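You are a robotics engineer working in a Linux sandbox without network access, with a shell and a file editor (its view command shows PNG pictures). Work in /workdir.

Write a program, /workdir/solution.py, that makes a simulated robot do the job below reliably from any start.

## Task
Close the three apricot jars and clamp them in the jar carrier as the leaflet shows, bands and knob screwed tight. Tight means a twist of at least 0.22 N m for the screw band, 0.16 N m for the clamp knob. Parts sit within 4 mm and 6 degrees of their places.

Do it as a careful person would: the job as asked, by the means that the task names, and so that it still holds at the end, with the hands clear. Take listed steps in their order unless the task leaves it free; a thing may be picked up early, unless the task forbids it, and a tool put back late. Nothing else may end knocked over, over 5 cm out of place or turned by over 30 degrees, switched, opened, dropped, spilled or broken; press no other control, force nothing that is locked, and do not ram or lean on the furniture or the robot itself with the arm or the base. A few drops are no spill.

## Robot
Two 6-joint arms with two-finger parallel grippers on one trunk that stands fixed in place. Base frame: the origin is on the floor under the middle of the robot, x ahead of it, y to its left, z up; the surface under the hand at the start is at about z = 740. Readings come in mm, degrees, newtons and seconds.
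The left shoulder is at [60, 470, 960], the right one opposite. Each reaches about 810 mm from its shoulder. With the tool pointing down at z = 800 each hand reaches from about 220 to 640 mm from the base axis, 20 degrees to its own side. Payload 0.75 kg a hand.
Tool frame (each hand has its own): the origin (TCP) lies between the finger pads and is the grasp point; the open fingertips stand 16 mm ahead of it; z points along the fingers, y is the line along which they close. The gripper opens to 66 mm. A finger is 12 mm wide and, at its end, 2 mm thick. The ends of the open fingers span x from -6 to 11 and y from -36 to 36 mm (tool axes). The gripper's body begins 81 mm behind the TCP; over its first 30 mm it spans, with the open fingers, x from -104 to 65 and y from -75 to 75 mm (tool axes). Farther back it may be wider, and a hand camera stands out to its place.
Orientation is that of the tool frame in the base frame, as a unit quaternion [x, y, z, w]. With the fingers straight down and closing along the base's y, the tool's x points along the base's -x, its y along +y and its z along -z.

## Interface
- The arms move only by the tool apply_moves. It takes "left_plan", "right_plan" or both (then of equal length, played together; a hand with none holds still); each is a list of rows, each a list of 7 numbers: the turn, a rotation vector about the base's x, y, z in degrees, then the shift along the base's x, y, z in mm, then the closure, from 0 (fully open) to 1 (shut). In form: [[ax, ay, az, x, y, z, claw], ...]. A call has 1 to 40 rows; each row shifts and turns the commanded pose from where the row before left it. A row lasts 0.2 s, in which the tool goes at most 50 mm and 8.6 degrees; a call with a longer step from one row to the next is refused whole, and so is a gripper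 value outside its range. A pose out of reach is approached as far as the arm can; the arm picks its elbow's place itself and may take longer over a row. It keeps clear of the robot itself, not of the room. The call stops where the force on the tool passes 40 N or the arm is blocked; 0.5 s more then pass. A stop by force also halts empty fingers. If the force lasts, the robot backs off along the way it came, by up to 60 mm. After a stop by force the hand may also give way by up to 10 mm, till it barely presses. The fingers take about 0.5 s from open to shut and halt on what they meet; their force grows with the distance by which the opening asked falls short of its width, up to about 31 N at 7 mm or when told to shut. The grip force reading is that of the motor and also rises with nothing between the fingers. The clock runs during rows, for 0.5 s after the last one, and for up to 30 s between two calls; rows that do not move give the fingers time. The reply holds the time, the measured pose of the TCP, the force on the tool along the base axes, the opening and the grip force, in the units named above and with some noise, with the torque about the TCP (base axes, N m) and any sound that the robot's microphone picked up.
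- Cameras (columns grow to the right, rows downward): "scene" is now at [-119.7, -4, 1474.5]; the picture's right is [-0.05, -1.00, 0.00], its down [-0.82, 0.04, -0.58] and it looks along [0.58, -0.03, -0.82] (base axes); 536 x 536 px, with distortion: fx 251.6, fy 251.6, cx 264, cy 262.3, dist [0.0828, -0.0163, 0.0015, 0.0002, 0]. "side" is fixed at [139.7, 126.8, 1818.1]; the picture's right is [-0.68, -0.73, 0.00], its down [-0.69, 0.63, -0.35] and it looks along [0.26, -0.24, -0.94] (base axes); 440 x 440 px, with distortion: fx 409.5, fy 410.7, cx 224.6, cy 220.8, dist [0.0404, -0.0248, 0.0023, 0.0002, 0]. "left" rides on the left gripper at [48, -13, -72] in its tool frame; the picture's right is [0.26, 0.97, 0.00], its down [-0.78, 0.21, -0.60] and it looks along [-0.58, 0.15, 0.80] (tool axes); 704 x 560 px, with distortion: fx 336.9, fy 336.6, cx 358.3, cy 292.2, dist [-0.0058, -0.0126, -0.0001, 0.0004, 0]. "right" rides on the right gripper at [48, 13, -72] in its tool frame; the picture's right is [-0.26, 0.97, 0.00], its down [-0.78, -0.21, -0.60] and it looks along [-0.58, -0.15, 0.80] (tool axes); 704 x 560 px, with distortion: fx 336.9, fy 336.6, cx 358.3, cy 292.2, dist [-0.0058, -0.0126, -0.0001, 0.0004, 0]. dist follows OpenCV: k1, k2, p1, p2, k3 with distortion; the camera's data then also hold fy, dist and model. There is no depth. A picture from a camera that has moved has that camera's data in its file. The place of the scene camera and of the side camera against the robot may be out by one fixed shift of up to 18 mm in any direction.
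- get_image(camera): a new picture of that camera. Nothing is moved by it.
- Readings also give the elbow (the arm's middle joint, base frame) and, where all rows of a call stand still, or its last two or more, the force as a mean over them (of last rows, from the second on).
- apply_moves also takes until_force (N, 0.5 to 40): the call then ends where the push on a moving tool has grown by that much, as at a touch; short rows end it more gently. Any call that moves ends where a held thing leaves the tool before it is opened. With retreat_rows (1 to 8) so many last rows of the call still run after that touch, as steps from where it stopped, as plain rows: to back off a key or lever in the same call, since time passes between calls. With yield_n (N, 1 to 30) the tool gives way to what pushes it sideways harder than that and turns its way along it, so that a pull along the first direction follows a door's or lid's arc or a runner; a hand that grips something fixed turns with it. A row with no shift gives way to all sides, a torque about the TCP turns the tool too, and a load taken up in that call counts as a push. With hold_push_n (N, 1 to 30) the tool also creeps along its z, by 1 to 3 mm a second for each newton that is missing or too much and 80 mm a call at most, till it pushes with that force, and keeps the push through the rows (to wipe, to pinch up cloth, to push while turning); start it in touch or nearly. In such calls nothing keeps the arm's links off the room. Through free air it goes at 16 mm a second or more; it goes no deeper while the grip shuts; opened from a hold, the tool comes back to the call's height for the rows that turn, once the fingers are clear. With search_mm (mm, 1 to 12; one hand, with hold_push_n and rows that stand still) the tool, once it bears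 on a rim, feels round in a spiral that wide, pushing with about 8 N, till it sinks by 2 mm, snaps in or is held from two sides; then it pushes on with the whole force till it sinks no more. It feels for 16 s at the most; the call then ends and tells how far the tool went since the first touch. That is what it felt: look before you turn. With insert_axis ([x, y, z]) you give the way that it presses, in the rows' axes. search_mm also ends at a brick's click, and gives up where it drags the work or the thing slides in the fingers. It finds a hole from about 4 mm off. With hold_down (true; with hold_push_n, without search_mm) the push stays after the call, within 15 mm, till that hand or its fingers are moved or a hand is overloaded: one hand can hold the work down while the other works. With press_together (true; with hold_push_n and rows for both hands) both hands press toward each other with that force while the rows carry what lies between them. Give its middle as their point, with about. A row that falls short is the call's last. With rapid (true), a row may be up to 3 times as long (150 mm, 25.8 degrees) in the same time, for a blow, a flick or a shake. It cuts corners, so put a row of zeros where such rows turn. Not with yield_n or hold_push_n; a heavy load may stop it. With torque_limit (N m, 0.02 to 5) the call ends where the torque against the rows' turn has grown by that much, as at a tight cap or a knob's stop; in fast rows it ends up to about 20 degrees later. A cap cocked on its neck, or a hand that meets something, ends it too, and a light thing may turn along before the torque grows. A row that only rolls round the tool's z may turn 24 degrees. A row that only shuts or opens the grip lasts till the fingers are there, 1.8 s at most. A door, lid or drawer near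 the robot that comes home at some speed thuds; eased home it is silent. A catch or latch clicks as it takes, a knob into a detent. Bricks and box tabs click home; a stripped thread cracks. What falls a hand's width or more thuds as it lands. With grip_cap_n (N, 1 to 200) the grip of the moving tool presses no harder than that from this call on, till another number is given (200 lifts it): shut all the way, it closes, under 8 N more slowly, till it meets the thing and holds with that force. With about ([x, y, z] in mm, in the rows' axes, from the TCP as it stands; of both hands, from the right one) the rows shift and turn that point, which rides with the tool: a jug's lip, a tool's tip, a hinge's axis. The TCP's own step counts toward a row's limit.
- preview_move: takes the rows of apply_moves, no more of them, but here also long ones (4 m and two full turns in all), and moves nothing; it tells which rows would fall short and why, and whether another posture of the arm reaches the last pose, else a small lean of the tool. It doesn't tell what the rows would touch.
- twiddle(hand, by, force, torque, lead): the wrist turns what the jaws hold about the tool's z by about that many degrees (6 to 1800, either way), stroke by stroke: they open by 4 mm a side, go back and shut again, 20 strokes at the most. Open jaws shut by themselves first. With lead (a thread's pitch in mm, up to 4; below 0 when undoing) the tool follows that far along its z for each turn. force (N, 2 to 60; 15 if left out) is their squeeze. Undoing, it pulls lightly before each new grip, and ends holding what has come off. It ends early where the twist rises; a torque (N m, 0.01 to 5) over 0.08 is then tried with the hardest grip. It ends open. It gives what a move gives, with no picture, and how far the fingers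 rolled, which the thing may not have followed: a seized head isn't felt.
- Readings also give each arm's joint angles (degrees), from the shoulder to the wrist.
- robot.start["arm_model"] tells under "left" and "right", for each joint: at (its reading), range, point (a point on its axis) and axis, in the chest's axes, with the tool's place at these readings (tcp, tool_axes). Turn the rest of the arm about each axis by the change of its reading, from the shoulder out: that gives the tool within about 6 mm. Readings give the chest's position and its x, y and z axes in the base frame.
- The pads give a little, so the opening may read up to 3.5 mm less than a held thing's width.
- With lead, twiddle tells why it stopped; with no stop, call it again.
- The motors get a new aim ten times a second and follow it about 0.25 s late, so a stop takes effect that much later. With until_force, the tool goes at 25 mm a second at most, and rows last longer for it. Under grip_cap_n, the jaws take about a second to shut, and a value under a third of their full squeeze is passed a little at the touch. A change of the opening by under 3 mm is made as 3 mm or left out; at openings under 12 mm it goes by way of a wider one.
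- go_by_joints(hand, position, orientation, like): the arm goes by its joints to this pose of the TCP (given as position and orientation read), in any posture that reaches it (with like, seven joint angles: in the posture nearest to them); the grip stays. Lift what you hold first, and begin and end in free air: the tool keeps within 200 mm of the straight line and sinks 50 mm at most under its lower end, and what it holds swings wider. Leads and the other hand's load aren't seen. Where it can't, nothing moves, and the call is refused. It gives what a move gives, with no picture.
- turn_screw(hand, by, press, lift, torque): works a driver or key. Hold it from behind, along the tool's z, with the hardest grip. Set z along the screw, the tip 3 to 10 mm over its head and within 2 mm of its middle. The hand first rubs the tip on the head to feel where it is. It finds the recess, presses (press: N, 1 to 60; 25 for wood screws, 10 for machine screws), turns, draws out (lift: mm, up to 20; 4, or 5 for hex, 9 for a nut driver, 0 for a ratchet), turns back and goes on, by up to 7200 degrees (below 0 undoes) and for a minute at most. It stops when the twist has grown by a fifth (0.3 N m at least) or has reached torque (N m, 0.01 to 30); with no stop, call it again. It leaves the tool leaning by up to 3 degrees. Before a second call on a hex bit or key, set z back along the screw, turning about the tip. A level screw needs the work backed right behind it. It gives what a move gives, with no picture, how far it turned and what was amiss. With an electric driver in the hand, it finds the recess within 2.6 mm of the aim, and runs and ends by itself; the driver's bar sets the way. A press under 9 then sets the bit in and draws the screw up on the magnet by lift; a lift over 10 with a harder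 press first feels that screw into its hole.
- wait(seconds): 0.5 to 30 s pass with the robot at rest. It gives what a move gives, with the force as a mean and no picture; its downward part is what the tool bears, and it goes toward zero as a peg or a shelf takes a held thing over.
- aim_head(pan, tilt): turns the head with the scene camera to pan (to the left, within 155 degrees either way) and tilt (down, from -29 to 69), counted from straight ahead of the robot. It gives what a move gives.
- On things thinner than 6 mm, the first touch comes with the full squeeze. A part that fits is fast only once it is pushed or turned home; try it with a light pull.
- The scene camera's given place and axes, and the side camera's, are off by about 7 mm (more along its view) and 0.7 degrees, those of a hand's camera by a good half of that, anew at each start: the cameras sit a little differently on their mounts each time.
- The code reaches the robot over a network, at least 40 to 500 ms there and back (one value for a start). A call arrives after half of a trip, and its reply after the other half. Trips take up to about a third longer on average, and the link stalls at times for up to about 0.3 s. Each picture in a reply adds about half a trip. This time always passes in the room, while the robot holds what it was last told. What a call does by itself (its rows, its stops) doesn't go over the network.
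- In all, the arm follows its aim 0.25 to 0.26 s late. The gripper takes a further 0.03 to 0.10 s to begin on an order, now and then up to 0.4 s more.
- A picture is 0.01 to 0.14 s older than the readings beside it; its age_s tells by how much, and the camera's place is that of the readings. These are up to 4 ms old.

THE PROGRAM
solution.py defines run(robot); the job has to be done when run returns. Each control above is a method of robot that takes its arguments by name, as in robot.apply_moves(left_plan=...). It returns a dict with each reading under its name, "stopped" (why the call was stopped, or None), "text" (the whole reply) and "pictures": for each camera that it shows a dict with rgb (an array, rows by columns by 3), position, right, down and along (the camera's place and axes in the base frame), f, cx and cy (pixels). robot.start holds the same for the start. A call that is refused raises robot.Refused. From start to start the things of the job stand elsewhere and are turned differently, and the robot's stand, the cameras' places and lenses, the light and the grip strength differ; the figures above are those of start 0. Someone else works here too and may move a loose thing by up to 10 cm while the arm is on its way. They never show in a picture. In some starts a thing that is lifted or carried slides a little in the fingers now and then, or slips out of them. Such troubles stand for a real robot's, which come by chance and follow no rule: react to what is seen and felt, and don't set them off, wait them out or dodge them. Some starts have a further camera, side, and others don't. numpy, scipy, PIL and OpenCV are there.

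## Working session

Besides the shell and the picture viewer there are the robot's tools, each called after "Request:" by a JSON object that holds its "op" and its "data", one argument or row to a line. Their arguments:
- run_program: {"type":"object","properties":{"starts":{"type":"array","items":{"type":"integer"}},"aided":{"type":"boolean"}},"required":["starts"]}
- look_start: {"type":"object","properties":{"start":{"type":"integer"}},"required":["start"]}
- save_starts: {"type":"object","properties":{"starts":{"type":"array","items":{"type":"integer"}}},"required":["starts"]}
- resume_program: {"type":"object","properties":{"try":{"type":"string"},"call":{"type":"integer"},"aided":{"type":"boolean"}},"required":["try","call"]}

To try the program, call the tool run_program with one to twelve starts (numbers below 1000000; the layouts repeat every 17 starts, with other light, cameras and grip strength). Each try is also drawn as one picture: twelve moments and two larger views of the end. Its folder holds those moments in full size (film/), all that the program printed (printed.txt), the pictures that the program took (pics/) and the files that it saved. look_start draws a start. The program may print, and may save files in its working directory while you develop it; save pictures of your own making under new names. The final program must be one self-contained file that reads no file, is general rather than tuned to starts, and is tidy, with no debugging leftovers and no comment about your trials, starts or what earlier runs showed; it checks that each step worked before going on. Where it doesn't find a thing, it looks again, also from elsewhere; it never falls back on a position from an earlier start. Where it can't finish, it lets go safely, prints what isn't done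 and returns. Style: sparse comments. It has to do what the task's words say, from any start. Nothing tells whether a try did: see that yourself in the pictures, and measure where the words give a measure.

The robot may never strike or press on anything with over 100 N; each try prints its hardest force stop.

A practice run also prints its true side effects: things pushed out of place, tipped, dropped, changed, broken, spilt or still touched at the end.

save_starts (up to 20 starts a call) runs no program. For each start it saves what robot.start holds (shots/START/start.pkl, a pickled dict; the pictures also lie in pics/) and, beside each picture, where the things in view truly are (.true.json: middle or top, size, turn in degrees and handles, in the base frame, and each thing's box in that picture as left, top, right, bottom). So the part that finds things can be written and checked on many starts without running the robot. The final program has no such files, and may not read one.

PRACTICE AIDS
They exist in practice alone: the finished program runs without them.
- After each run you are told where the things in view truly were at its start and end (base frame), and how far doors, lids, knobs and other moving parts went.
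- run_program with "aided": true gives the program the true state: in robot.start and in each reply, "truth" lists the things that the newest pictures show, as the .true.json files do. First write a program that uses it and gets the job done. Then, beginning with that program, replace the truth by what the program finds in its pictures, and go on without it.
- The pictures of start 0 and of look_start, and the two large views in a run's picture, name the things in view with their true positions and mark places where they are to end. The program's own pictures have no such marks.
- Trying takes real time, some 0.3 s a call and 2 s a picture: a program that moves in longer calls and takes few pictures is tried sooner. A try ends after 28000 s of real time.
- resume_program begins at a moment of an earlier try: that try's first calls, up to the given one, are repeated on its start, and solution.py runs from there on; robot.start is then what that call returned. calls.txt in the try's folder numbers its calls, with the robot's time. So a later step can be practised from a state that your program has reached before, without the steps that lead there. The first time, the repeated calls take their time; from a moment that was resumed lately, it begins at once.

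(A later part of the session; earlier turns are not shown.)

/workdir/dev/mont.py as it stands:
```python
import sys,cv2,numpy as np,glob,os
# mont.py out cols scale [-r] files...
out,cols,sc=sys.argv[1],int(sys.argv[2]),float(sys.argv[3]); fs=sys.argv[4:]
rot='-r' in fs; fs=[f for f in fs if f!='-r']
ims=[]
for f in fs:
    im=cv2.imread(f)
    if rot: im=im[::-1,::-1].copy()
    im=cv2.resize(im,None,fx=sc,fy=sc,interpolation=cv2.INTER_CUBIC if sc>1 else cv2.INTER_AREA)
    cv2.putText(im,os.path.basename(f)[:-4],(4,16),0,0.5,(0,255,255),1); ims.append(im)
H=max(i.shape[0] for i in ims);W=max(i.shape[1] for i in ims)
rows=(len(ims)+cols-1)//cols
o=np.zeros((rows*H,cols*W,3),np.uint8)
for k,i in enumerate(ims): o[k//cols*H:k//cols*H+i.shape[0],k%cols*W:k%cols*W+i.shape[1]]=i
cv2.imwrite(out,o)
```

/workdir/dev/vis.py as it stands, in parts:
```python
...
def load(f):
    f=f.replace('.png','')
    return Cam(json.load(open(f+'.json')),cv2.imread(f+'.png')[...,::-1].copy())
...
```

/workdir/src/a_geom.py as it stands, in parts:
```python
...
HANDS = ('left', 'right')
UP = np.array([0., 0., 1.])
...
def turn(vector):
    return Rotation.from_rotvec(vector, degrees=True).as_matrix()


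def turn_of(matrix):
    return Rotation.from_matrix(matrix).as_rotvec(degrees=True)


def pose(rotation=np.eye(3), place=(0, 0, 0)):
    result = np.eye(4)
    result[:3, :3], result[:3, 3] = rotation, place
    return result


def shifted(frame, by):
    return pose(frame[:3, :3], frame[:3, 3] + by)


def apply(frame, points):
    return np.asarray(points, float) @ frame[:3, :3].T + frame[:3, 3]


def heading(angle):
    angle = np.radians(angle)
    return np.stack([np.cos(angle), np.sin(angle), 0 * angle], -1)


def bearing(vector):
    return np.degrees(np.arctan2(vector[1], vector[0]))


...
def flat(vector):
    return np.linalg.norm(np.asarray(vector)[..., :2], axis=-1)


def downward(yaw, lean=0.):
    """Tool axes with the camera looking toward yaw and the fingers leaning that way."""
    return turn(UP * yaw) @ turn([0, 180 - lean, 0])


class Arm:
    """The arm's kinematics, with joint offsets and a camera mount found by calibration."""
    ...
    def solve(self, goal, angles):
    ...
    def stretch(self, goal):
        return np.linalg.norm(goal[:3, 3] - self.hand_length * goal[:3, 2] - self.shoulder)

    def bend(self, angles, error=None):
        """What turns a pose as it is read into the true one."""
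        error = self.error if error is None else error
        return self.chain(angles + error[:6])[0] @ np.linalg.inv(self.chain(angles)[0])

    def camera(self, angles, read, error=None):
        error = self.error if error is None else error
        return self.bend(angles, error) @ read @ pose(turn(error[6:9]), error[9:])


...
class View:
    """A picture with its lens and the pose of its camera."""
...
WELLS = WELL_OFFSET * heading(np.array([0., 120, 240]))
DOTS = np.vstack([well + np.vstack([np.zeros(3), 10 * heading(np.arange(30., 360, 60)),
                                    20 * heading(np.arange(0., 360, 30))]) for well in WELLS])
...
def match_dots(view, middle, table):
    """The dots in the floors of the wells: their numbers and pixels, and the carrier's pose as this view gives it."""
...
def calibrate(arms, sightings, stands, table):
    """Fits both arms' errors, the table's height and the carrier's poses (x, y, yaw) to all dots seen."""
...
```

```bash
cd /workdir; cat > src/b_rig.py <<'E'


class Rig:
    """The robot, moved and read in true coordinates."""

    def __init__(self, robot):
        self.robot, self.state = robot, robot.start
        self.arms = {hand: Arm(robot.start, hand) for hand in HANDS}
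        self.claw = dict.fromkeys(HANDS, 0.)

    def call(self, name, **arguments):
        self.state = getattr(self.robot, name)(**arguments)
        return self.state

    def angles(self, hand):
        return np.array(self.state[hand + '_joint angles'])[self.arms[hand].joints]

    def read(self, hand):
        return pose(Rotation.from_quat(self.state[hand + '_orientation']).as_matrix(), self.state[hand + '_position'])

    def tool(self, hand):
        return self.arms[hand].bend(self.angles(hand)) @ self.read(hand)

    def width(self, hand):
        return self.state[hand + '_gripper_width']

    def look(self, camera):
        view = View(self.robot.get_image(camera=camera)['pictures'][camera])
        if camera in HANDS:
            view.hand, view.angles = camera, self.angles(camera)
            view.pose = self.arms[camera].camera(view.angles, view.read)
            view.tool = view.pose @ np.linalg.inv(self.arms[camera].mount @ pose(turn(self.arms[camera].error[6:9]), self.arms[camera].error[9:]))
        return view

    def rows(self, hand, goals, speed=40., swing=8.):
        arm, angles, last, rows = self.arms[hand], self.angles(hand), self.read(hand), []
        for goal in goals:
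            solved = arm.solve(goal, angles + arm.error[:6])
            angles = angles if solved is None else solved - arm.error[:6]
            aim = np.linalg.inv(arm.bend(angles)) @ goal
            step = np.r_[turn_of(aim[:3, :3] @ last[:3, :3].T), (aim - last)[:3, 3]]
            count = int(max(np.linalg.norm(step[:3]) / swing, np.linalg.norm(step[3:]) / speed)) + 1
            rows += [[*map(float, step / count), self.claw[hand]]] * count
            last = aim
        return rows

    def play(self, hand, rows, **options):
        for first in range(0, len(rows), 40):
            if self.call('apply_moves', **{hand + '_plan': rows[first:first + 40]}, **options)['stopped']:
                return False
        return True

    def still(self, hand, count=1):
        return [[0.] * 6 + [self.claw[hand]]] * count

    def move(self, hand, *goals, speed=40., swing=8., **options):
        return self.play(hand, self.rows(hand, goals, speed, swing) + self.still(hand), **options)

    def settle(self, hand, goal, side=.5, height=1.5, angle=.5, tries=8):
        for _ in range(tries):
            tool = self.tool(hand)
            miss = (goal - tool)[:3, 3]
            if flat(miss) < side and abs(miss[2]) < height and np.linalg.norm(turn_of(goal[:3, :3] @ tool[:3, :3].T)) < angle:
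                return True
            self.move(hand, goal, speed=15.)
        return False

    def grip(self, hand, claw, force=200.):
        self.claw[hand] = float(claw)
        self.play(hand, self.still(hand, 4), grip_cap_n=force)
        return self.width(hand)
E
cat > dev/x_common.py <<'E'

import pickle
np.set_printoptions(precision=2, suppress=True, linewidth=200)
OUT = open('out.txt', 'w')
def pr(*a): print(*a, file=OUT, flush=True)
def things(rig, name): return [t for t in rig.state['truth'] if name in t['name']]
def near(rig, name, p):
    t = things(rig, name)
    return min(t, key=lambda t: flat(np.array(t['centre'][:2]) - np.array(p[:2]))) if t else None
def tr(rig, name, p):
    t = near(rig, name, p); return '%s %s y%s t%s z%s' % (name, t['centre'], t['yaw'], t['tilt'], t['foot_top_z']) if t else '-'
def st(rig, h, *a):
    T = rig.tool(h); s = rig.state
    pr('%.0f' % s['time_s'], h[0], np.round(T[:3, 3], 1), 'ax', np.degrees(T[:2, 2]).round(1), 'yaw %.1f' % bearing(-T[:3, 0]), 'F', s[h + '_contact_force'], 'M', s[h + '_moment'], 'w', s[h + '_gripper_width'], s[h + '_grasp_force'], s['stopped'] or '', *a)
    extra = [l for l in s['text'].split('\n') if not l.startswith(('left_', 'right_', 'time_s', 'chest', 'head', 'left joints', 'right joints'))]
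    if extra: pr('    ', extra)
PARK = {'left': pose(downward(0), [300, 420, 1000]), 'right': pose(downward(0), [300, -420, 1000])}
def do_cal(rig, C, n=7):
    rng = np.random.default_rng(1); S = []; stand = None
    for h in HANDS: rig.move(h, PARK[h])
    for h in HANDS:
        arm = rig.arms[h]; k = 0
        for roll in np.linspace(-80, 80, n):
            while True:
                R = downward(bearing(C - arm.shoulder) + rng.uniform(-15, 15), rng.uniform(-25, 20)) @ turn([rng.uniform(-12, 12), 0, 0]) @ turn([0, 0, roll + rng.uniform(-20, 20)])
                look = R @ [-.58 + rng.uniform(0, .45), rng.uniform(-.1, .1), .8]; look /= np.linalg.norm(look)
                g = pose(R, C - look * rng.uniform(240, 330) - R @ [48, 0, -72])
                if g[2, 3] > 915 and g[0, 3] > 220 and arm.stretch(g) < 590 and look[2] < -.65: break
            rig.move(h, g); v = rig.look(h); m = match_dots(v, C, 740)
            if m is None: continue
            num, px, p = m
            if stand is None: stand = p
            S.append((v, 0, cKDTree(DOTS).query(DOTS[num] @ turn(UP * 120 * round((p[2] - stand[2]) / 120)).T)[1], px))
        rig.move(h, PARK[h])
    o = calibrate(rig.arms, S, [stand], 740.)
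    pr(len(S), o, [a.error.tolist() for a in rig.arms.values()])
    return o
def observe(rig, h, target, dist=150, az=None, el=15):
    arm = rig.arms[h]; target = np.array(target, float)
    az = bearing(target - arm.shoulder) if az is None else az
    R = downward(az, 90 - el - 22)
    look = heading(az) * np.cos(np.radians(el)) - UP * np.sin(np.radians(el))
    rig.move(h, pose(R, target - look * dist - R @ [48, 0, -72]))
E
cat > dev/x1.py <<'E'
def run(robot):
    rig = Rig(robot)
    C = np.array(things(rig, 'carrier')[0]['centre']); C[2] = 747
    (stand,), table, rms = do_cal(rig, C)
    wells = apply(pose(turn(UP * stand[2]), [stand[0], stand[1], table]), WELLS); pr(wells)
    w = wells[np.argmax(wells[:, 1])]
    h = 'left'; j = np.array(near(rig, 'jar', [416, 312])['centre'])
    R = downward(bearing(j - rig.arms[h].shoulder))
    rig.move(h, pose(R, [*j[:2], 880])); rig.settle(h, pose(R, [*j[:2], 870])); st(rig, h); rig.look(h)
    for z in (840, 820, 806):
        rig.move(h, pose(R, [*j[:2], z]), speed=10); st(rig, h)
    rig.settle(h, pose(R, [*j[:2], 806])); st(rig, h); rig.look(h)
    rig.grip(h, 1); st(rig, h, tr(rig, 'apricot', j)); rig.look(h)
    rig.move(h, pose(R, [*j[:2], 900]), speed=20); st(rig, h, tr(rig, 'apricot', j)); rig.look(h)
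    R = downward(bearing(stand - w))
    observe(rig, 'right', [w[0], w[1], 800], 260, az=30, el=25)
    rig.move(h, pose(R, [*w[:2], 900])); rig.settle(h, pose(R, [*w[:2], 850])); rig.look(h); rig.look('right'); st(rig, h, tr(rig, 'apricot', w))
    for z in (840, 830, 820, 812, 805):
        rig.move(h, pose(R, [*w[:2], z]), speed=5); st(rig, h, tr(rig, 'apricot', w))
    rig.look(h); rig.look('right')
    rig.grip(h, 0); st(rig, h, tr(rig, 'apricot', w))
    rig.move(h, pose(R, [*w[:2], 910]), speed=15); rig.look(h); st(rig, h, tr(rig, 'apricot', w))
    # lid
    rig.move(h, PARK[h]); rig.move('right', shifted(rig.tool('right'), UP * 80), PARK['right'])
    h = 'right'; j = np.array(near(rig, 'lid', [302, -317])['centre'])
    R = downward(bearing(j - rig.arms[h].shoulder))
    rig.move(h, pose(R, [*j[:2], 820])); rig.settle(h, pose(R, [*j[:2], 800])); st(rig, h); rig.look(h)
    for z in (780, 768):
        rig.move(h, pose(R, [*j[:2], z]), speed=10); st(rig, h)
    rig.settle(h, pose(R, [*j[:2], 761]), height=1); st(rig, h); rig.look(h)
    rig.grip(h, 1); st(rig, h, tr(rig, 'lid', j)); rig.look(h)
    rig.move(h, pose(R, [*j[:2], 920]), speed=20); rig.look(h); st(rig, h, tr(rig, 'lid', j))
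    w = np.array(near(rig, 'apricot', w)['centre'])
    R = downward(10)
    observe(rig, 'left', [w[0], w[1], 835], 200, el=10)
    rig.move(h, pose(R, [*w[:2], 920])); rig.settle(h, pose(R, [*w[:2], 870])); rig.look(h); rig.look('left'); st(rig, h, tr(rig, 'lid', w))
    for z in (860, 852, 846, 840, 835):
        rig.move(h, pose(R, [*w[:2], z]), speed=5); st(rig, h, tr(rig, 'lid', w))
    rig.look(h); rig.look('left')
    rig.grip(h, 0.1); st(rig, h, tr(rig, 'lid', w))
    rig.move(h, pose(R, [*w[:2], 920]), speed=15); rig.look(h); rig.look('left'); st(rig, h, tr(rig, 'lid', w))
    rig.grip(h, 0)
    # band
    j = np.array(near(rig, 'band', [457, -276])['centre'])
    R = downward(bearing(j - rig.arms[h].shoulder))
    rig.move(h, pose(R, [*j[:2], 920]), pose(R, [*j[:2], 820])); rig.settle(h, pose(R, [*j[:2], 800])); st(rig, h); rig.look(h)
    for z in (780, 768):
        rig.move(h, pose(R, [*j[:2], z]), speed=10); st(rig, h)
    rig.settle(h, pose(R, [*j[:2], 759]), height=1); st(rig, h); rig.look(h)
    rig.grip(h, 1); st(rig, h, tr(rig, 'band', j)); rig.look(h)
    rig.move(h, pose(R, [*j[:2], 920]), speed=20); rig.look(h); st(rig, h, tr(rig, 'band', j))
    R = downward(10)
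    rig.move(h, pose(R, [*w[:2], 920])); rig.settle(h, pose(R, [*w[:2], 870])); rig.look(h); rig.look('left'); st(rig, h, tr(rig, 'band', w))
    for z in (860, 854, 848, 842, 838):
        rig.move(h, pose(R, [*w[:2], z]), speed=5); st(rig, h, tr(rig, 'band', w), tr(rig, 'apricot', w))
    rig.look(h); rig.look('left')
E
mk(){ cat src/a_geom.py src/b_rig.py dev/x_common.py "$1" > solution.py; }; mk dev/x1.py; declare -f mk > dev/mk.sh
```

```text
(no output)
```

Request:
{"op": "run_program", "data": {
  "starts": [2],
  "aided": true
}}

```text
start 2: the program ran to its end; ended at 186 s after 140 calls; force stops 0; side effects: jc jar1 is still touched; jc band2 is still touched; picture: runs/005_start2/film.png
truly, at the start (base frame, mm): jar carrier middle [322.0, -8.0, 806.0], turned -107.0 degrees; apricot jar middle [558.0, 253.0, 785.0], turned -51.0 degrees; sealing lid middle [456.0, -439.0, 746.0], turned 53.0 degrees; apricot jar middle [416.0, 312.0, 785.0], turned -140.0 degrees; sealing lid middle [655.0, -175.0, 746.0], turned -157.0 degrees; apricot jar middle [520.0, 368.0, 785.0], turned -161.0 degrees; sealing lid middle [302.0, -317.0, 746.0], turned -44.0 degrees; clamp star middle [592.0, 21.0, 748.0], turned 115.0 degrees; screw band middle [539.0, -178.0, 750.0], turned 121.0 degrees; screw band middle [724.0, -322.0, 750.0], turned 127.0 degrees; screw band middle [457.0, -276.0, 750.0], turned -89.0 degrees; clamp knob middle [661.0, -418.0, 754.0], turned -81.0 degrees
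truly, at the end (base frame, mm): jar carrier middle [384.0, -57.0, 806.0], turned -106.0 degrees; apricot jar middle [558.0, 253.0, 785.0], turned -51.0 degrees; sealing lid middle [456.0, -439.0, 746.0], turned 53.0 degrees; apricot jar middle [371.0, -6.0, 793.0], turned 167.0 degrees; sealing lid middle [655.0, -175.0, 746.0], turned -157.0 degrees; apricot jar middle [520.0, 368.0, 785.0], turned -161.0 degrees; sealing lid middle [370.0, -6.0, 838.0], turned -70.0 degrees; clamp star middle [592.0, 21.0, 748.0], turned 115.0 degrees; screw band middle [539.0, -178.0, 750.0], turned 121.0 degrees; screw band middle [724.0, -322.0, 750.0], turned 127.0 degrees; screw band middle [371.0, -6.0, 844.0], turned -113.0 degrees; clamp knob middle [661.0, -418.0, 754.0], turned -81.0 degrees
```

```bash
cd /workdir; R=$(ls -d runs/* | tail -1); cat $R/out.txt; ls $R/pics/*.png | tail -28 | xargs -n1 basename | tr '\n' ' '; tail -1 $R/calls.txt
```

```text
14 ([array([384.26, -55.75, -16.77])], np.float64(741.2183251861543), np.float64(0.16629297998518897)) [[-1.2032213205469882, -0.35291534459403423, 0.036373068601964396, 3.586345693462221, -0.20652849949798452, 0.8284979075465004, -0.3990908584073367, 0.40445391608508213, -0.0942945523236166, 2.9821715784298117, 0.050201002301966446, -2.9820901952500836], [-0.8863993545916458, 0.08215621634287035, -0.21617690538978024, 1.7320071296356998, 0.76934397767613, 0.5146593836385585, -0.2110863342276494, 0.16785559754078058, 0.20647076100845596, -3.7045715948939333, 0.8762897785258799, 1.892131687913655]]
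[[434.05 -70.76 741.22]
 [372.37  -5.13 741.22]
 [346.37 -91.37 741.22]]
50 l [416.1 312.5 869.7] ax [-0.3 -0.1] yaw -23.7 F [-7.7, 4.4, 2.0] M [0.11, 0.22, 0.0] w 66.0 0.1 
52 l [419.6 308.7 843.2] ax [ 1.  -0.3] yaw -24.2 F [2.4, -1.4, 3.6] M [0.06, 0.23, 0.05] w 66.0 0.0 
54 l [416.1 310.1 819.8] ax [-0.1  0.4] yaw -24.1 F [0.2, 0.2, 4.5] M [0.16, 0.13, -0.04] w 66.0 0.0 
55 l [416.3 310.9 806.3] ax [ 0.3 -0.1] yaw -24.1 F [1.4, -1.6, 3.5] M [0.18, 0.2, -0.06] w 66.0 0.0 
56 l [416.2 312.4 805.5] ax [ 0.1 -0.3] yaw -23.6 F [2.2, -1.1, 3.9] M [0.11, 0.08, -0.03] w 66.0 0.0 
58 l [415.2 312.3 805.2] ax [-0.2 -0.2] yaw -23.9 F [-5.9, 2.5, 2.8] M [-0.18, -0.4, 0.01] w 54.7 33.1  apricot [416.0, 313.0, 785.0] y-141.0 t0 z[740.0, 830.0]
61 l [410.8 315.7 883.5] ax [-2.2  1. ] yaw -23.8 F [1.2, 0.0, -9.7] M [-0.19, -0.2, 0.04] w 54.7 32.8  apricot [411.0, 317.0, 863.0] y-140.0 t2 z[817.0, 910.0]
73 l [372.4  -4.7 851.2] ax [0.1 0.2] yaw -76.8 F [-8.4, 13.0, -3.8] M [-0.1, 0.06, -0.01] w 54.7 32.8  apricot [372.0, -5.0, 832.0] y167.0 t0 z[786.0, 877.0]
75 l [374.2  -8.4 848.5] ax [ 0.5 -0.9] yaw -76.7 F [2.2, -4.9, 0.7] M [0.19, 0.1, 0.01] w 54.7 33.4  apricot [374.0, -9.0, 829.0] y167.0 t1 z[783.0, 875.0]
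77 l [372.   -4.5 827.9] ax [-0.   0.2] yaw -76.7 F [-6.1, 11.6, -0.3] M [-0.26, -0.06, -0.01] w 54.7 33.2  apricot [371.0, -5.0, 808.0] y167.0 t0 z[763.0, 853.0]
78 l [372.6  -5.  824. ] ax [-0.2  0.1] yaw -76.6 F [2.4, -3.6, 6.6] M [0.29, 0.0, 0.03] w 54.7 32.8  apricot [372.0, -6.0, 805.0] y167.0 t0 z[759.0, 850.0]
80 l [372.5  -4.9 823.3] ax [-0.1 -0. ] yaw -76.8 F [-3.1, 4.2, 19.9] M [0.38, 0.25, 0.1] w 54.7 33.1  apricot [371.0, -5.0, 804.0] y167.0 t0 z[759.0, 849.0]
81 l [373.1  -5.5 812.3] ax [ 0.3 -0.5] yaw -76.8 F [-4.1, 5.7, 25.8] M [0.34, 0.56, 0.01] w 54.7 33.1  apricot [372.0, -6.0, 793.0] y167.0 t0 z[748.0, 838.0]
84 l [373.3  -5.1 794.2] ax [ 0.4 -0.6] yaw -77.0 F [2.4, -2.5, 2.4] M [0.15, 0.17, 0.05] w 65.8 0.1  apricot [371.0, -6.0, 793.0] y167.0 t0 z[748.0, 838.0]
86 l [371.5  -4.1 888.3] ax [-1.3  1.9] yaw -76.6 F [0.1, -0.4, -5.3] M [-0.15, -0.2, -0.04] w 65.8 0.1  apricot [371.0, -6.0, 793.0] y167.0 t0 z[748.0, 838.0]
99 r [ 302.3 -316.6  799.7] ax [0.  0.1] yaw 32.5 F [1.4, 0.5, 2.1] M [0.18, -0.14, -0.07] w 66.0 0.0 
101 r [ 301.1 -317.4  781.3] ax [-0.1 -0.2] yaw 32.3 F [-0.5, -0.7, 2.4] M [0.11, -0.18, -0.04] w 66.0 0.1 
102 r [ 301.4 -317.3  767.3] ax [-0.2 -0.3] yaw 32.3 F [1.7, 0.5, 3.9] M [-0.19, 0.21, 0.06] w 66.0 0.1 
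103 r [ 302.3 -316.7  761.6] ax [ 0.1 -0.1] yaw 32.4 F [1.0, 1.8, 4.7] M [-0.18, 0.18, 0.06] w 66.0 0.0 
105 r [ 302.5 -316.4  761.2] ax [0.3 0.2] yaw 32.4 F [-0.8, 0.2, 5.8] M [0.03, -0.27, 0.07] w 43.9 33.0  lid [302.0, -317.0, 747.0] y-44.0 t0 z[740.0, 753.0]
108 r [ 298.1 -318.2  911.4] ax [-1.4 -0.6] yaw 32.4 F [0.9, 1.4, -7.8] M [0.09, -0.29, 0.02] w 43.9 33.4  lid [297.0, -319.0, 897.0] y-44.0 t2 z[889.0, 904.0]
124 r [370.8  -7.2 868.6] ax [-0.2 -0.4] yaw 9.9 F [-3.8, -6.5, -4.1] M [0.27, -0.11, -0.02] w 43.9 32.9  lid [368.0, -7.0, 855.0] y-66.0 t1 z[848.0, 862.0]
126 r [372.5  -4.1 868.3] ax [0.3 0.4] yaw 9.9 F [2.1, 2.5, 1.4] M [-0.28, 0.05, 0.06] w 43.9 33.3  lid [370.0, -4.0, 854.0] y-66.0 t0 z[848.0, 861.0]
127 r [371.2  -6.  853.6] ax [0.4 0.5] yaw 10.2 F [4.3, 5.2, 2.1] M [-0.25, 0.14, -0.04] w 43.9 32.9  lid [368.0, -6.0, 840.0] y-66.0 t0 z[833.0, 847.0]
128 r [372.1  -5.8 853.5] ax [0.4 0.6] yaw 10.2 F [-1.1, -2.1, 6.7] M [-0.36, 0.09, 0.02] w 43.9 33.2  lid [369.0, -5.0, 840.0] y-66.0 t1 z[833.0, 847.0]
130 r [373.7  -4.4 853.4] ax [0.6 0.8] yaw 9.8 F [-4.4, -8.1, 19.3] M [-0.43, 0.12, -0.05] w 43.9 33.4  lid [371.0, -4.0, 840.0] y-67.0 t1 z[833.0, 847.0]
132 r [373.1  -0.4 853.6] ax [1.  1.5] yaw 9.4 F [-5.0, -7.1, 34.2] M [-1.13, 0.23, -0.11] w 43.9 32.5  lid [370.0, 0.0, 840.0] y-67.0 t2 z[833.0, 848.0]
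134 r [372.3   2.  853.7] ax [1.6 1.7] yaw 9.8 F [-4.3, -6.2, 30.9] M [-1.03, 0.18, -0.06] w 58.8 0.1  lid [371.0, -4.0, 839.0] y-67.0 t0 z[832.0, 845.0]
136 r [361.2 -16.8 871.9] ax [-3.3 -4.1] yaw 10.3 F [-4.3, -6.2, -3.8] M [0.16, -0.2, 0.04] w 59.0 0.0  lid [371.0, -4.0, 839.0] y-67.0 t0 z[832.0, 845.0]
146 r [ 457.  -276.2  800. ] ax [-0.3 -0.2] yaw 25.9 F [-7.2, -4.3, 1.4] M [0.19, -0.23, -0.01] w 66.0 0.1 
148 r [ 460.1 -274.3  783.5] ax [0.8 0. ] yaw 26.2 F [0.7, 0.2, 3.9] M [-0.05, 0.24, -0.06] w 66.0 0.1 
150 r [ 455.7 -275.1  768.3] ax [0.1 0.1] yaw 26.3 F [0.8, 1.0, 3.9] M [-0.17, 0.2, 0.03] w 66.0 0.0 
158 r [ 457.2 -275.5  758. ] ax [0. 0.] yaw 26.2 F [7.4, 4.4, -5.3] M [-0.06, -0.02, 0.03] w 66.0 0.1 
161 r [ 456.3 -275.7  758.4] ax [-0.2 -0. ] yaw 26.4 F [7.0, 3.6, -0.1] M [-0.19, 0.22, 0.06] w 52.8 33.2  band [456.0, -275.0, 750.0] y-89.0 t0 z[740.0, 760.0]
164 r [ 457.1 -275.5  913.9] ax [-0.8 -0.5] yaw 25.8 F [1.4, 0.7, -5.9] M [0.17, -0.19, 0.02] w 52.8 33.3  band [457.0, -275.0, 906.0] y-90.0 t1 z[895.0, 916.0]
176 r [370.6  -5.9 869. ] ax [-0.1  0.1] yaw 10.0 F [7.4, 11.2, -3.5] M [0.03, -0.1, -0.02] w 52.8 32.8  band [369.0, -6.0, 862.0] y-105.0 t0 z[852.0, 872.0]
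178 r [371.4  -5.9 865.2] ax [0.2 0.5] yaw 10.0 F [9.6, 14.9, 0.0] M [-0.33, 0.06, 0.0] w 52.8 32.5  band [370.0, -5.0, 858.0] y-106.0 t1 z[848.0, 868.0] apricot [371.0, -8.0, 793.0] y168.0 t0 z[748.0, 838.0]
179 r [372.6  -5.5 863.5] ax [0.5 0.6] yaw 10.1 F [1.7, 2.2, 1.2] M [-0.18, 0.2, 0.0] w 52.8 32.9  band [371.0, -5.0, 856.0] y-105.0 t1 z[846.0, 867.0] apricot [371.0, -8.0, 793.0] y168.0 t0 z[748.0, 838.0]
181 r [373.8  -4.7 861.5] ax [0.8 1. ] yaw 9.9 F [-1.4, -2.9, 12.5] M [-0.48, 0.29, -0.06] w 52.8 32.9  band [372.0, -4.0, 855.0] y-106.0 t0 z[845.0, 865.0] apricot [371.0, -8.0, 793.0] y168.0 t0 z[748.0, 838.0]
182 r [374.8  -0.7 860.6] ax [1.5 1.8] yaw 9.7 F [3.2, 4.5, 29.9] M [-1.01, 0.25, -0.08] w 53.0 33.4  band [372.0, 0.0, 855.0] y-106.0 t1 z[844.0, 865.0] apricot [372.0, -6.0, 793.0] y168.0 t1 z[747.0, 839.0]
185 r [373.2  -7.1 834.1] ax [-0.3 -0.2] yaw 9.9 F [-1.8, -4.5, 23.1] M [-0.4, 0.04, -0.02] w 50.9 32.5  band [371.0, -6.0, 844.0] y-113.0 t0 z[834.0, 854.0] apricot [371.0, -6.0, 793.0] y167.0 t0 z[748.0, 838.0]
037_right.png 042_left.png 048_left.png 050_left.png 053_left.png 063_left.png 064_right.png 071_left.png 072_right.png 076_left.png 085_right.png 090_right.png 092_right.png 095_right.png 108_right.png 109_left.png 116_right.png 117_left.png 121_right.png 122_left.png 130_right.png 143_right.png 145_right.png 147_right.png 157_right.png 159_left.png 165_right.png 167_left.png 140 185.4 s get_image
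```

```bash
cd /workdir; P=runs/005_start2/pics; python3 dev/mont.py tmp/a.png 4 0.7 -r $P/0{48_left,50_left,63_left,64_right,71_left,72_right,76_left,90_right,92_right}.png $P/1{08_right,09_left,16_right}.png; python3 dev/mont.py tmp/b.png 3 0.9 -r $P/1{17_left,21_right,22_left,45_right,57_right,59_left,65_right,67_left}.png
```

```text
(no output)
```

View /workdir/tmp/a.png

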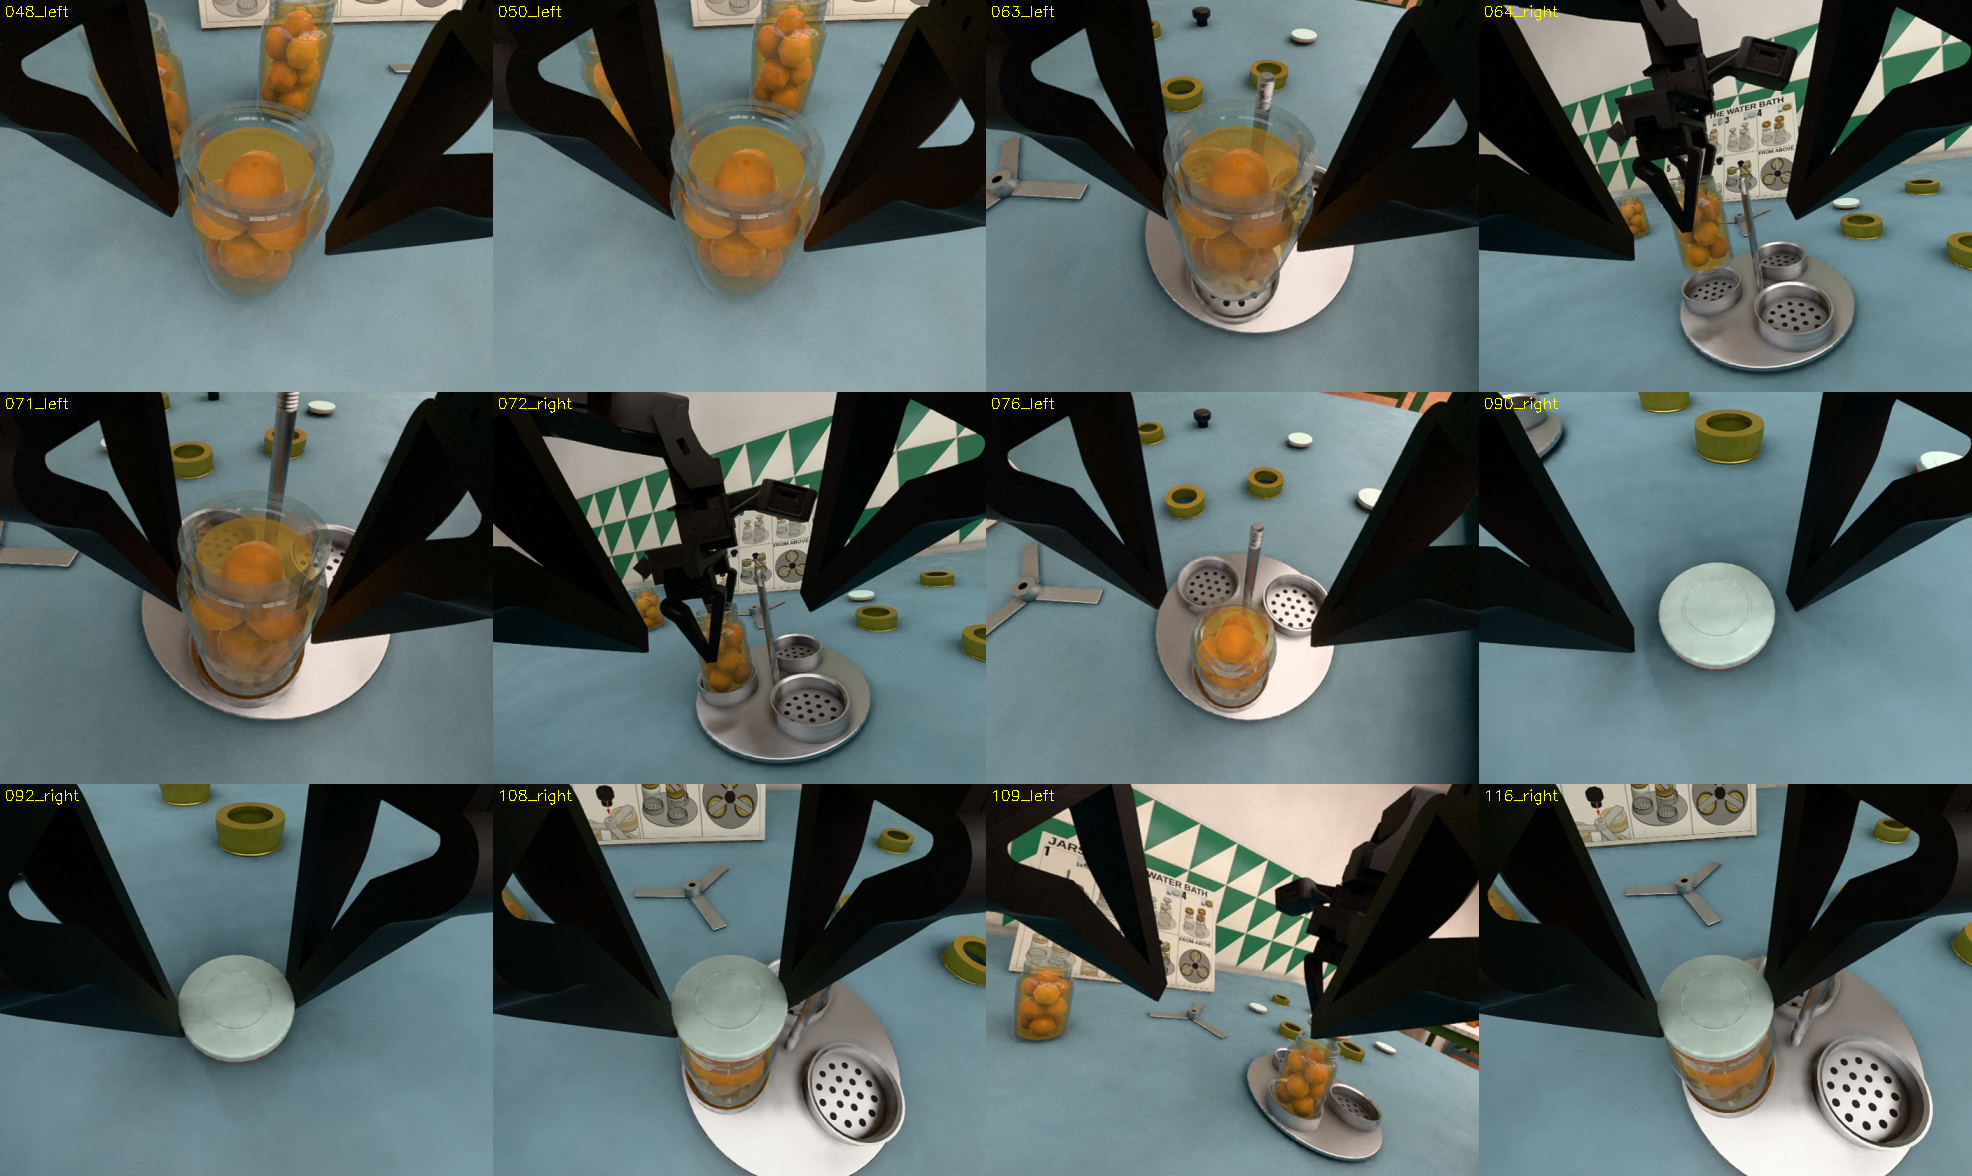

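View /workdir/tmp/b.png

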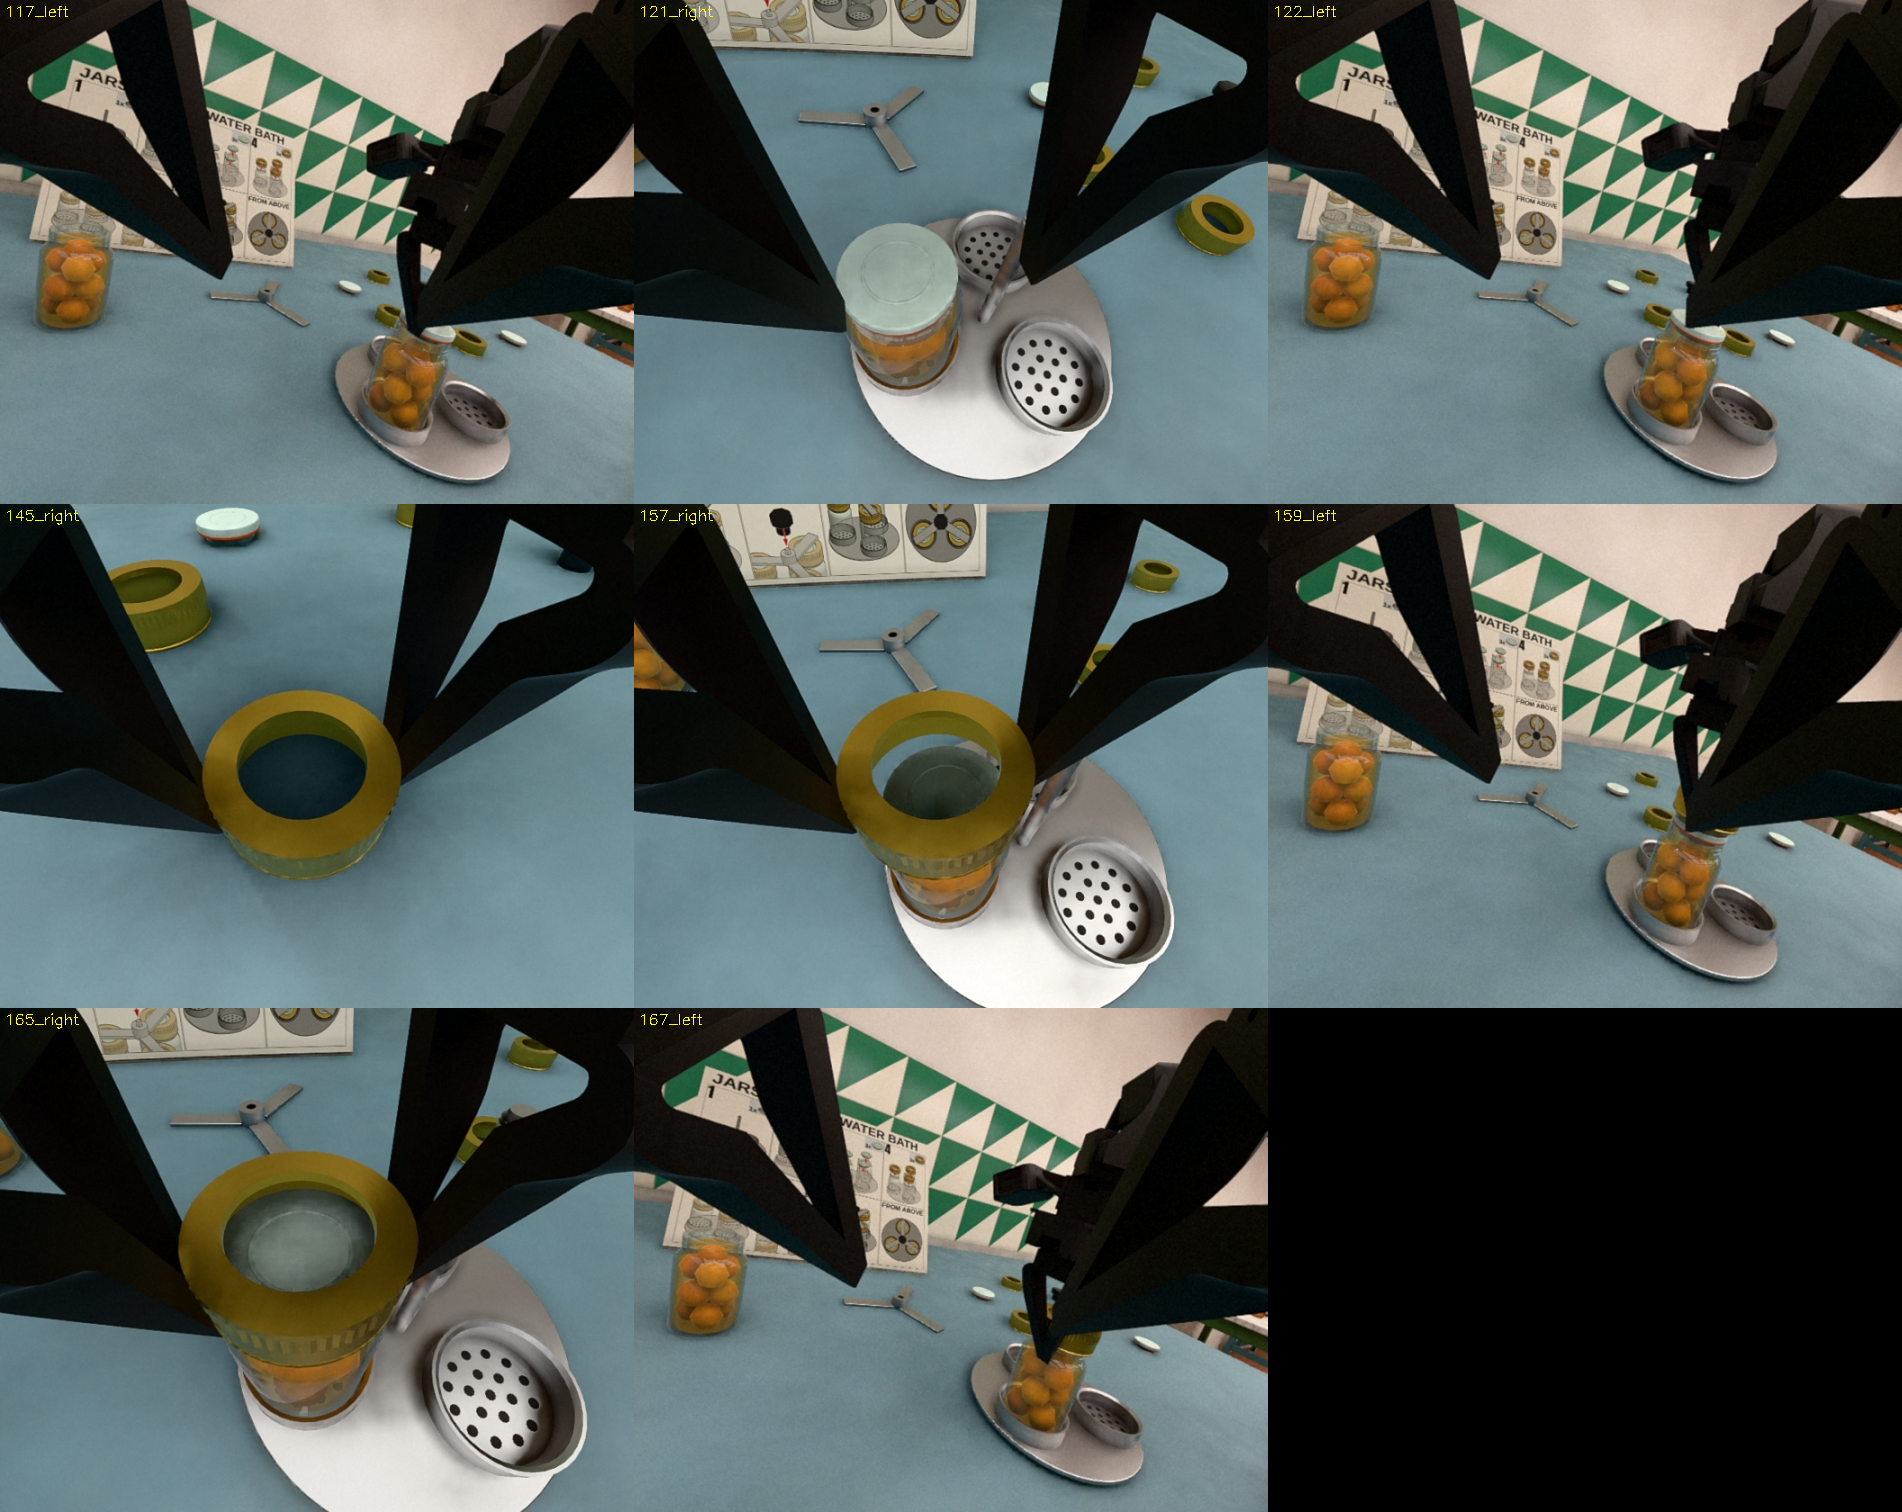

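```bash
cd /workdir; awk '{printf "%s:%s%s ",$1,$2,($4=="get_image"?"P":"")}' runs/005_start2/calls.txt | cut -c200-; echo
cat >> dev/x_common.py <<'E'
ERR2 = [[-1.2032213205469882, -0.35291534459403423, 0.036373068601964396, 3.586345693462221, -0.20652849949798452, 0.8284979075465004, -0.3990908584073367, 0.40445391608508213, -0.0942945523236166, 2.9821715784298117, 0.050201002301966446, -2.9820901952500836], [-0.8863993545916458, 0.08215621634287035, -0.21617690538978024, 1.7320071296356998, 0.76934397767613, 0.5146593836385585, -0.2110863342276494, 0.16785559754078058, 0.20647076100845596, -3.7045715948939333, 0.8762897785258799, 1.892131687913655]]
def resumed(robot, claws=(0, 0)):
    s = dict(robot.start); pr([k for k in s if k not in ('text',)], list(s.get('pictures', {})))
    if 'arm_model' not in s or len(s.get('pictures', {})) < 3:
        s0 = pickle.load(open('/workdir/shots/2/start.pkl', 'rb'))
        class R: start = s0
        rig = Rig(R); rig.robot = robot
    else: rig = Rig(robot)
    for h, e, c in zip(HANDS, ERR2, claws): rig.arms[h].error = np.array(e); rig.claw[h] = float(c)
    rig.call('wait', seconds=.5)
    return rig
def step(rig, h, d=(0, 0, 0), r=(0, 0, 0), n=1, **k):
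    rig.play(h, [[*map(float, np.array(r) / n), *map(float, np.array(d) / n), rig.claw[h]]] * n + rig.still(h, 2), **k)
E
cat > dev/x2.py <<'E'
def run(robot):
    rig = resumed(robot, (1, 0)); h = 'left'; w = [372, -5]
    st(rig, h, tr(rig, 'apricot', w))
    for i in range(24):
        step(rig, h, (0, 0, -3)); st(rig, h, tr(rig, 'apricot', w))
    for i in range(8):
        step(rig, h, (0, 0, 8)); st(rig, h, tr(rig, 'apricot', w), tr(rig, 'carrier', w))
E
. dev/mk.sh; mk dev/x2.py
```

```text
:38.3 27:38.5P 28:40.6 29:40.8P 30:42.8 31:43.0P 32:46.3 33:49.4 34:50.5 35:50.8P 36:52.5 37:54.0 38:55.4 39:56.5 40:56.7P 41:58.5 42:58.7P 43:60.8 44:61.0P 45:64.0 46:66.8 47:68.5 48:69.6 49:70.7 50:71.8 51:72.9 52:73.1P 53:73.5P 54:75.1 55:76.8 56:78.2 57:79.7 58:81.4 59:81.6P 60:81.9P 61:83.8 62:86.3 63:86.5P 64:90.0 65:93.3 66:95.4 67:96.7 68:97.8 69:98.9 70:99.4P 71:100.8 72:102.1 73:103.3 74:103.5P 75:105.3 76:105.5P 77:108.1 78:108.4P 79:111.1 80:113.9 81:115.6 82:116.7 83:117.8 84:119.0 85:120.2 86:121.3 87:122.4 88:123.6 89:123.8P 90:124.1P 91:125.5 92:127.2 93:128.5 94:130.0 95:131.9 96:132.1P 97:132.4P 98:134.4 99:136.3 100:136.6P 101:136.9P 102:138.5 103:141.6 104:143.1 105:144.2 106:145.4 107:146.5 108:146.7P 109:148.2 110:149.5 111:150.6 112:151.7 113:152.8 114:153.9 115:155.1 116:156.2 117:157.3 118:158.4 119:158.6P 120:160.9 121:161.2P 122:164.0 123:164.2P 124:166.8 125:168.7 126:169.9 127:171.0 128:172.1 129:173.2 130:174.4 131:175.5 132:175.7P 133:176.1P 134:177.5 135:179.0 136:180.7 137:182.4 138:184.8 139:185.0P 140:185.4P 
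```

Request:
{"op": "resume_program", "data": {
  "try": "005_start2",
  "call": 53,
  "aided": true
}}

```text
start 2: the program ran to its end; ended at 117 s after 33 calls; force stops 0; side effects: jc jar1 is still touched; picture: runs/006_start2/film.png
truly, at the start (base frame, mm): jar carrier middle [322.0, -8.0, 806.0], turned -107.0 degrees; apricot jar middle [558.0, 253.0, 785.0], turned -51.0 degrees; sealing lid middle [456.0, -439.0, 746.0], turned 53.0 degrees; apricot jar middle [416.0, 312.0, 785.0], turned -140.0 degrees; sealing lid middle [655.0, -175.0, 746.0], turned -157.0 degrees; apricot jar middle [520.0, 368.0, 785.0], turned -161.0 degrees; sealing lid middle [302.0, -317.0, 746.0], turned -44.0 degrees; clamp star middle [592.0, 21.0, 748.0], turned 115.0 degrees; screw band middle [539.0, -178.0, 750.0], turned 121.0 degrees; screw band middle [724.0, -322.0, 750.0], turned 127.0 degrees; screw band middle [457.0, -276.0, 750.0], turned -89.0 degrees; clamp knob middle [661.0, -418.0, 754.0], turned -81.0 degrees
truly, at the end (base frame, mm): jar carrier middle [383.0, -55.0, 806.0], turned -107.0 degrees; apricot jar middle [558.0, 253.0, 785.0], turned -51.0 degrees; sealing lid middle [456.0, -439.0, 746.0], turned 53.0 degrees; apricot jar middle [372.0, -2.0, 815.0], turned 167.0 degrees; sealing lid middle [655.0, -175.0, 746.0], turned -157.0 degrees; apricot jar middle [520.0, 368.0, 785.0], turned -161.0 degrees; sealing lid middle [302.0, -317.0, 746.0], turned -44.0 degrees; clamp star middle [592.0, 21.0, 748.0], turned 115.0 degrees; screw band middle [539.0, -178.0, 750.0], turned 121.0 degrees; screw band middle [724.0, -322.0, 750.0], turned 127.0 degrees; screw band middle [457.0, -276.0, 750.0], turned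 -89.0 degrees; clamp knob middle [661.0, -418.0, 754.0], turned -81.0 degrees
```

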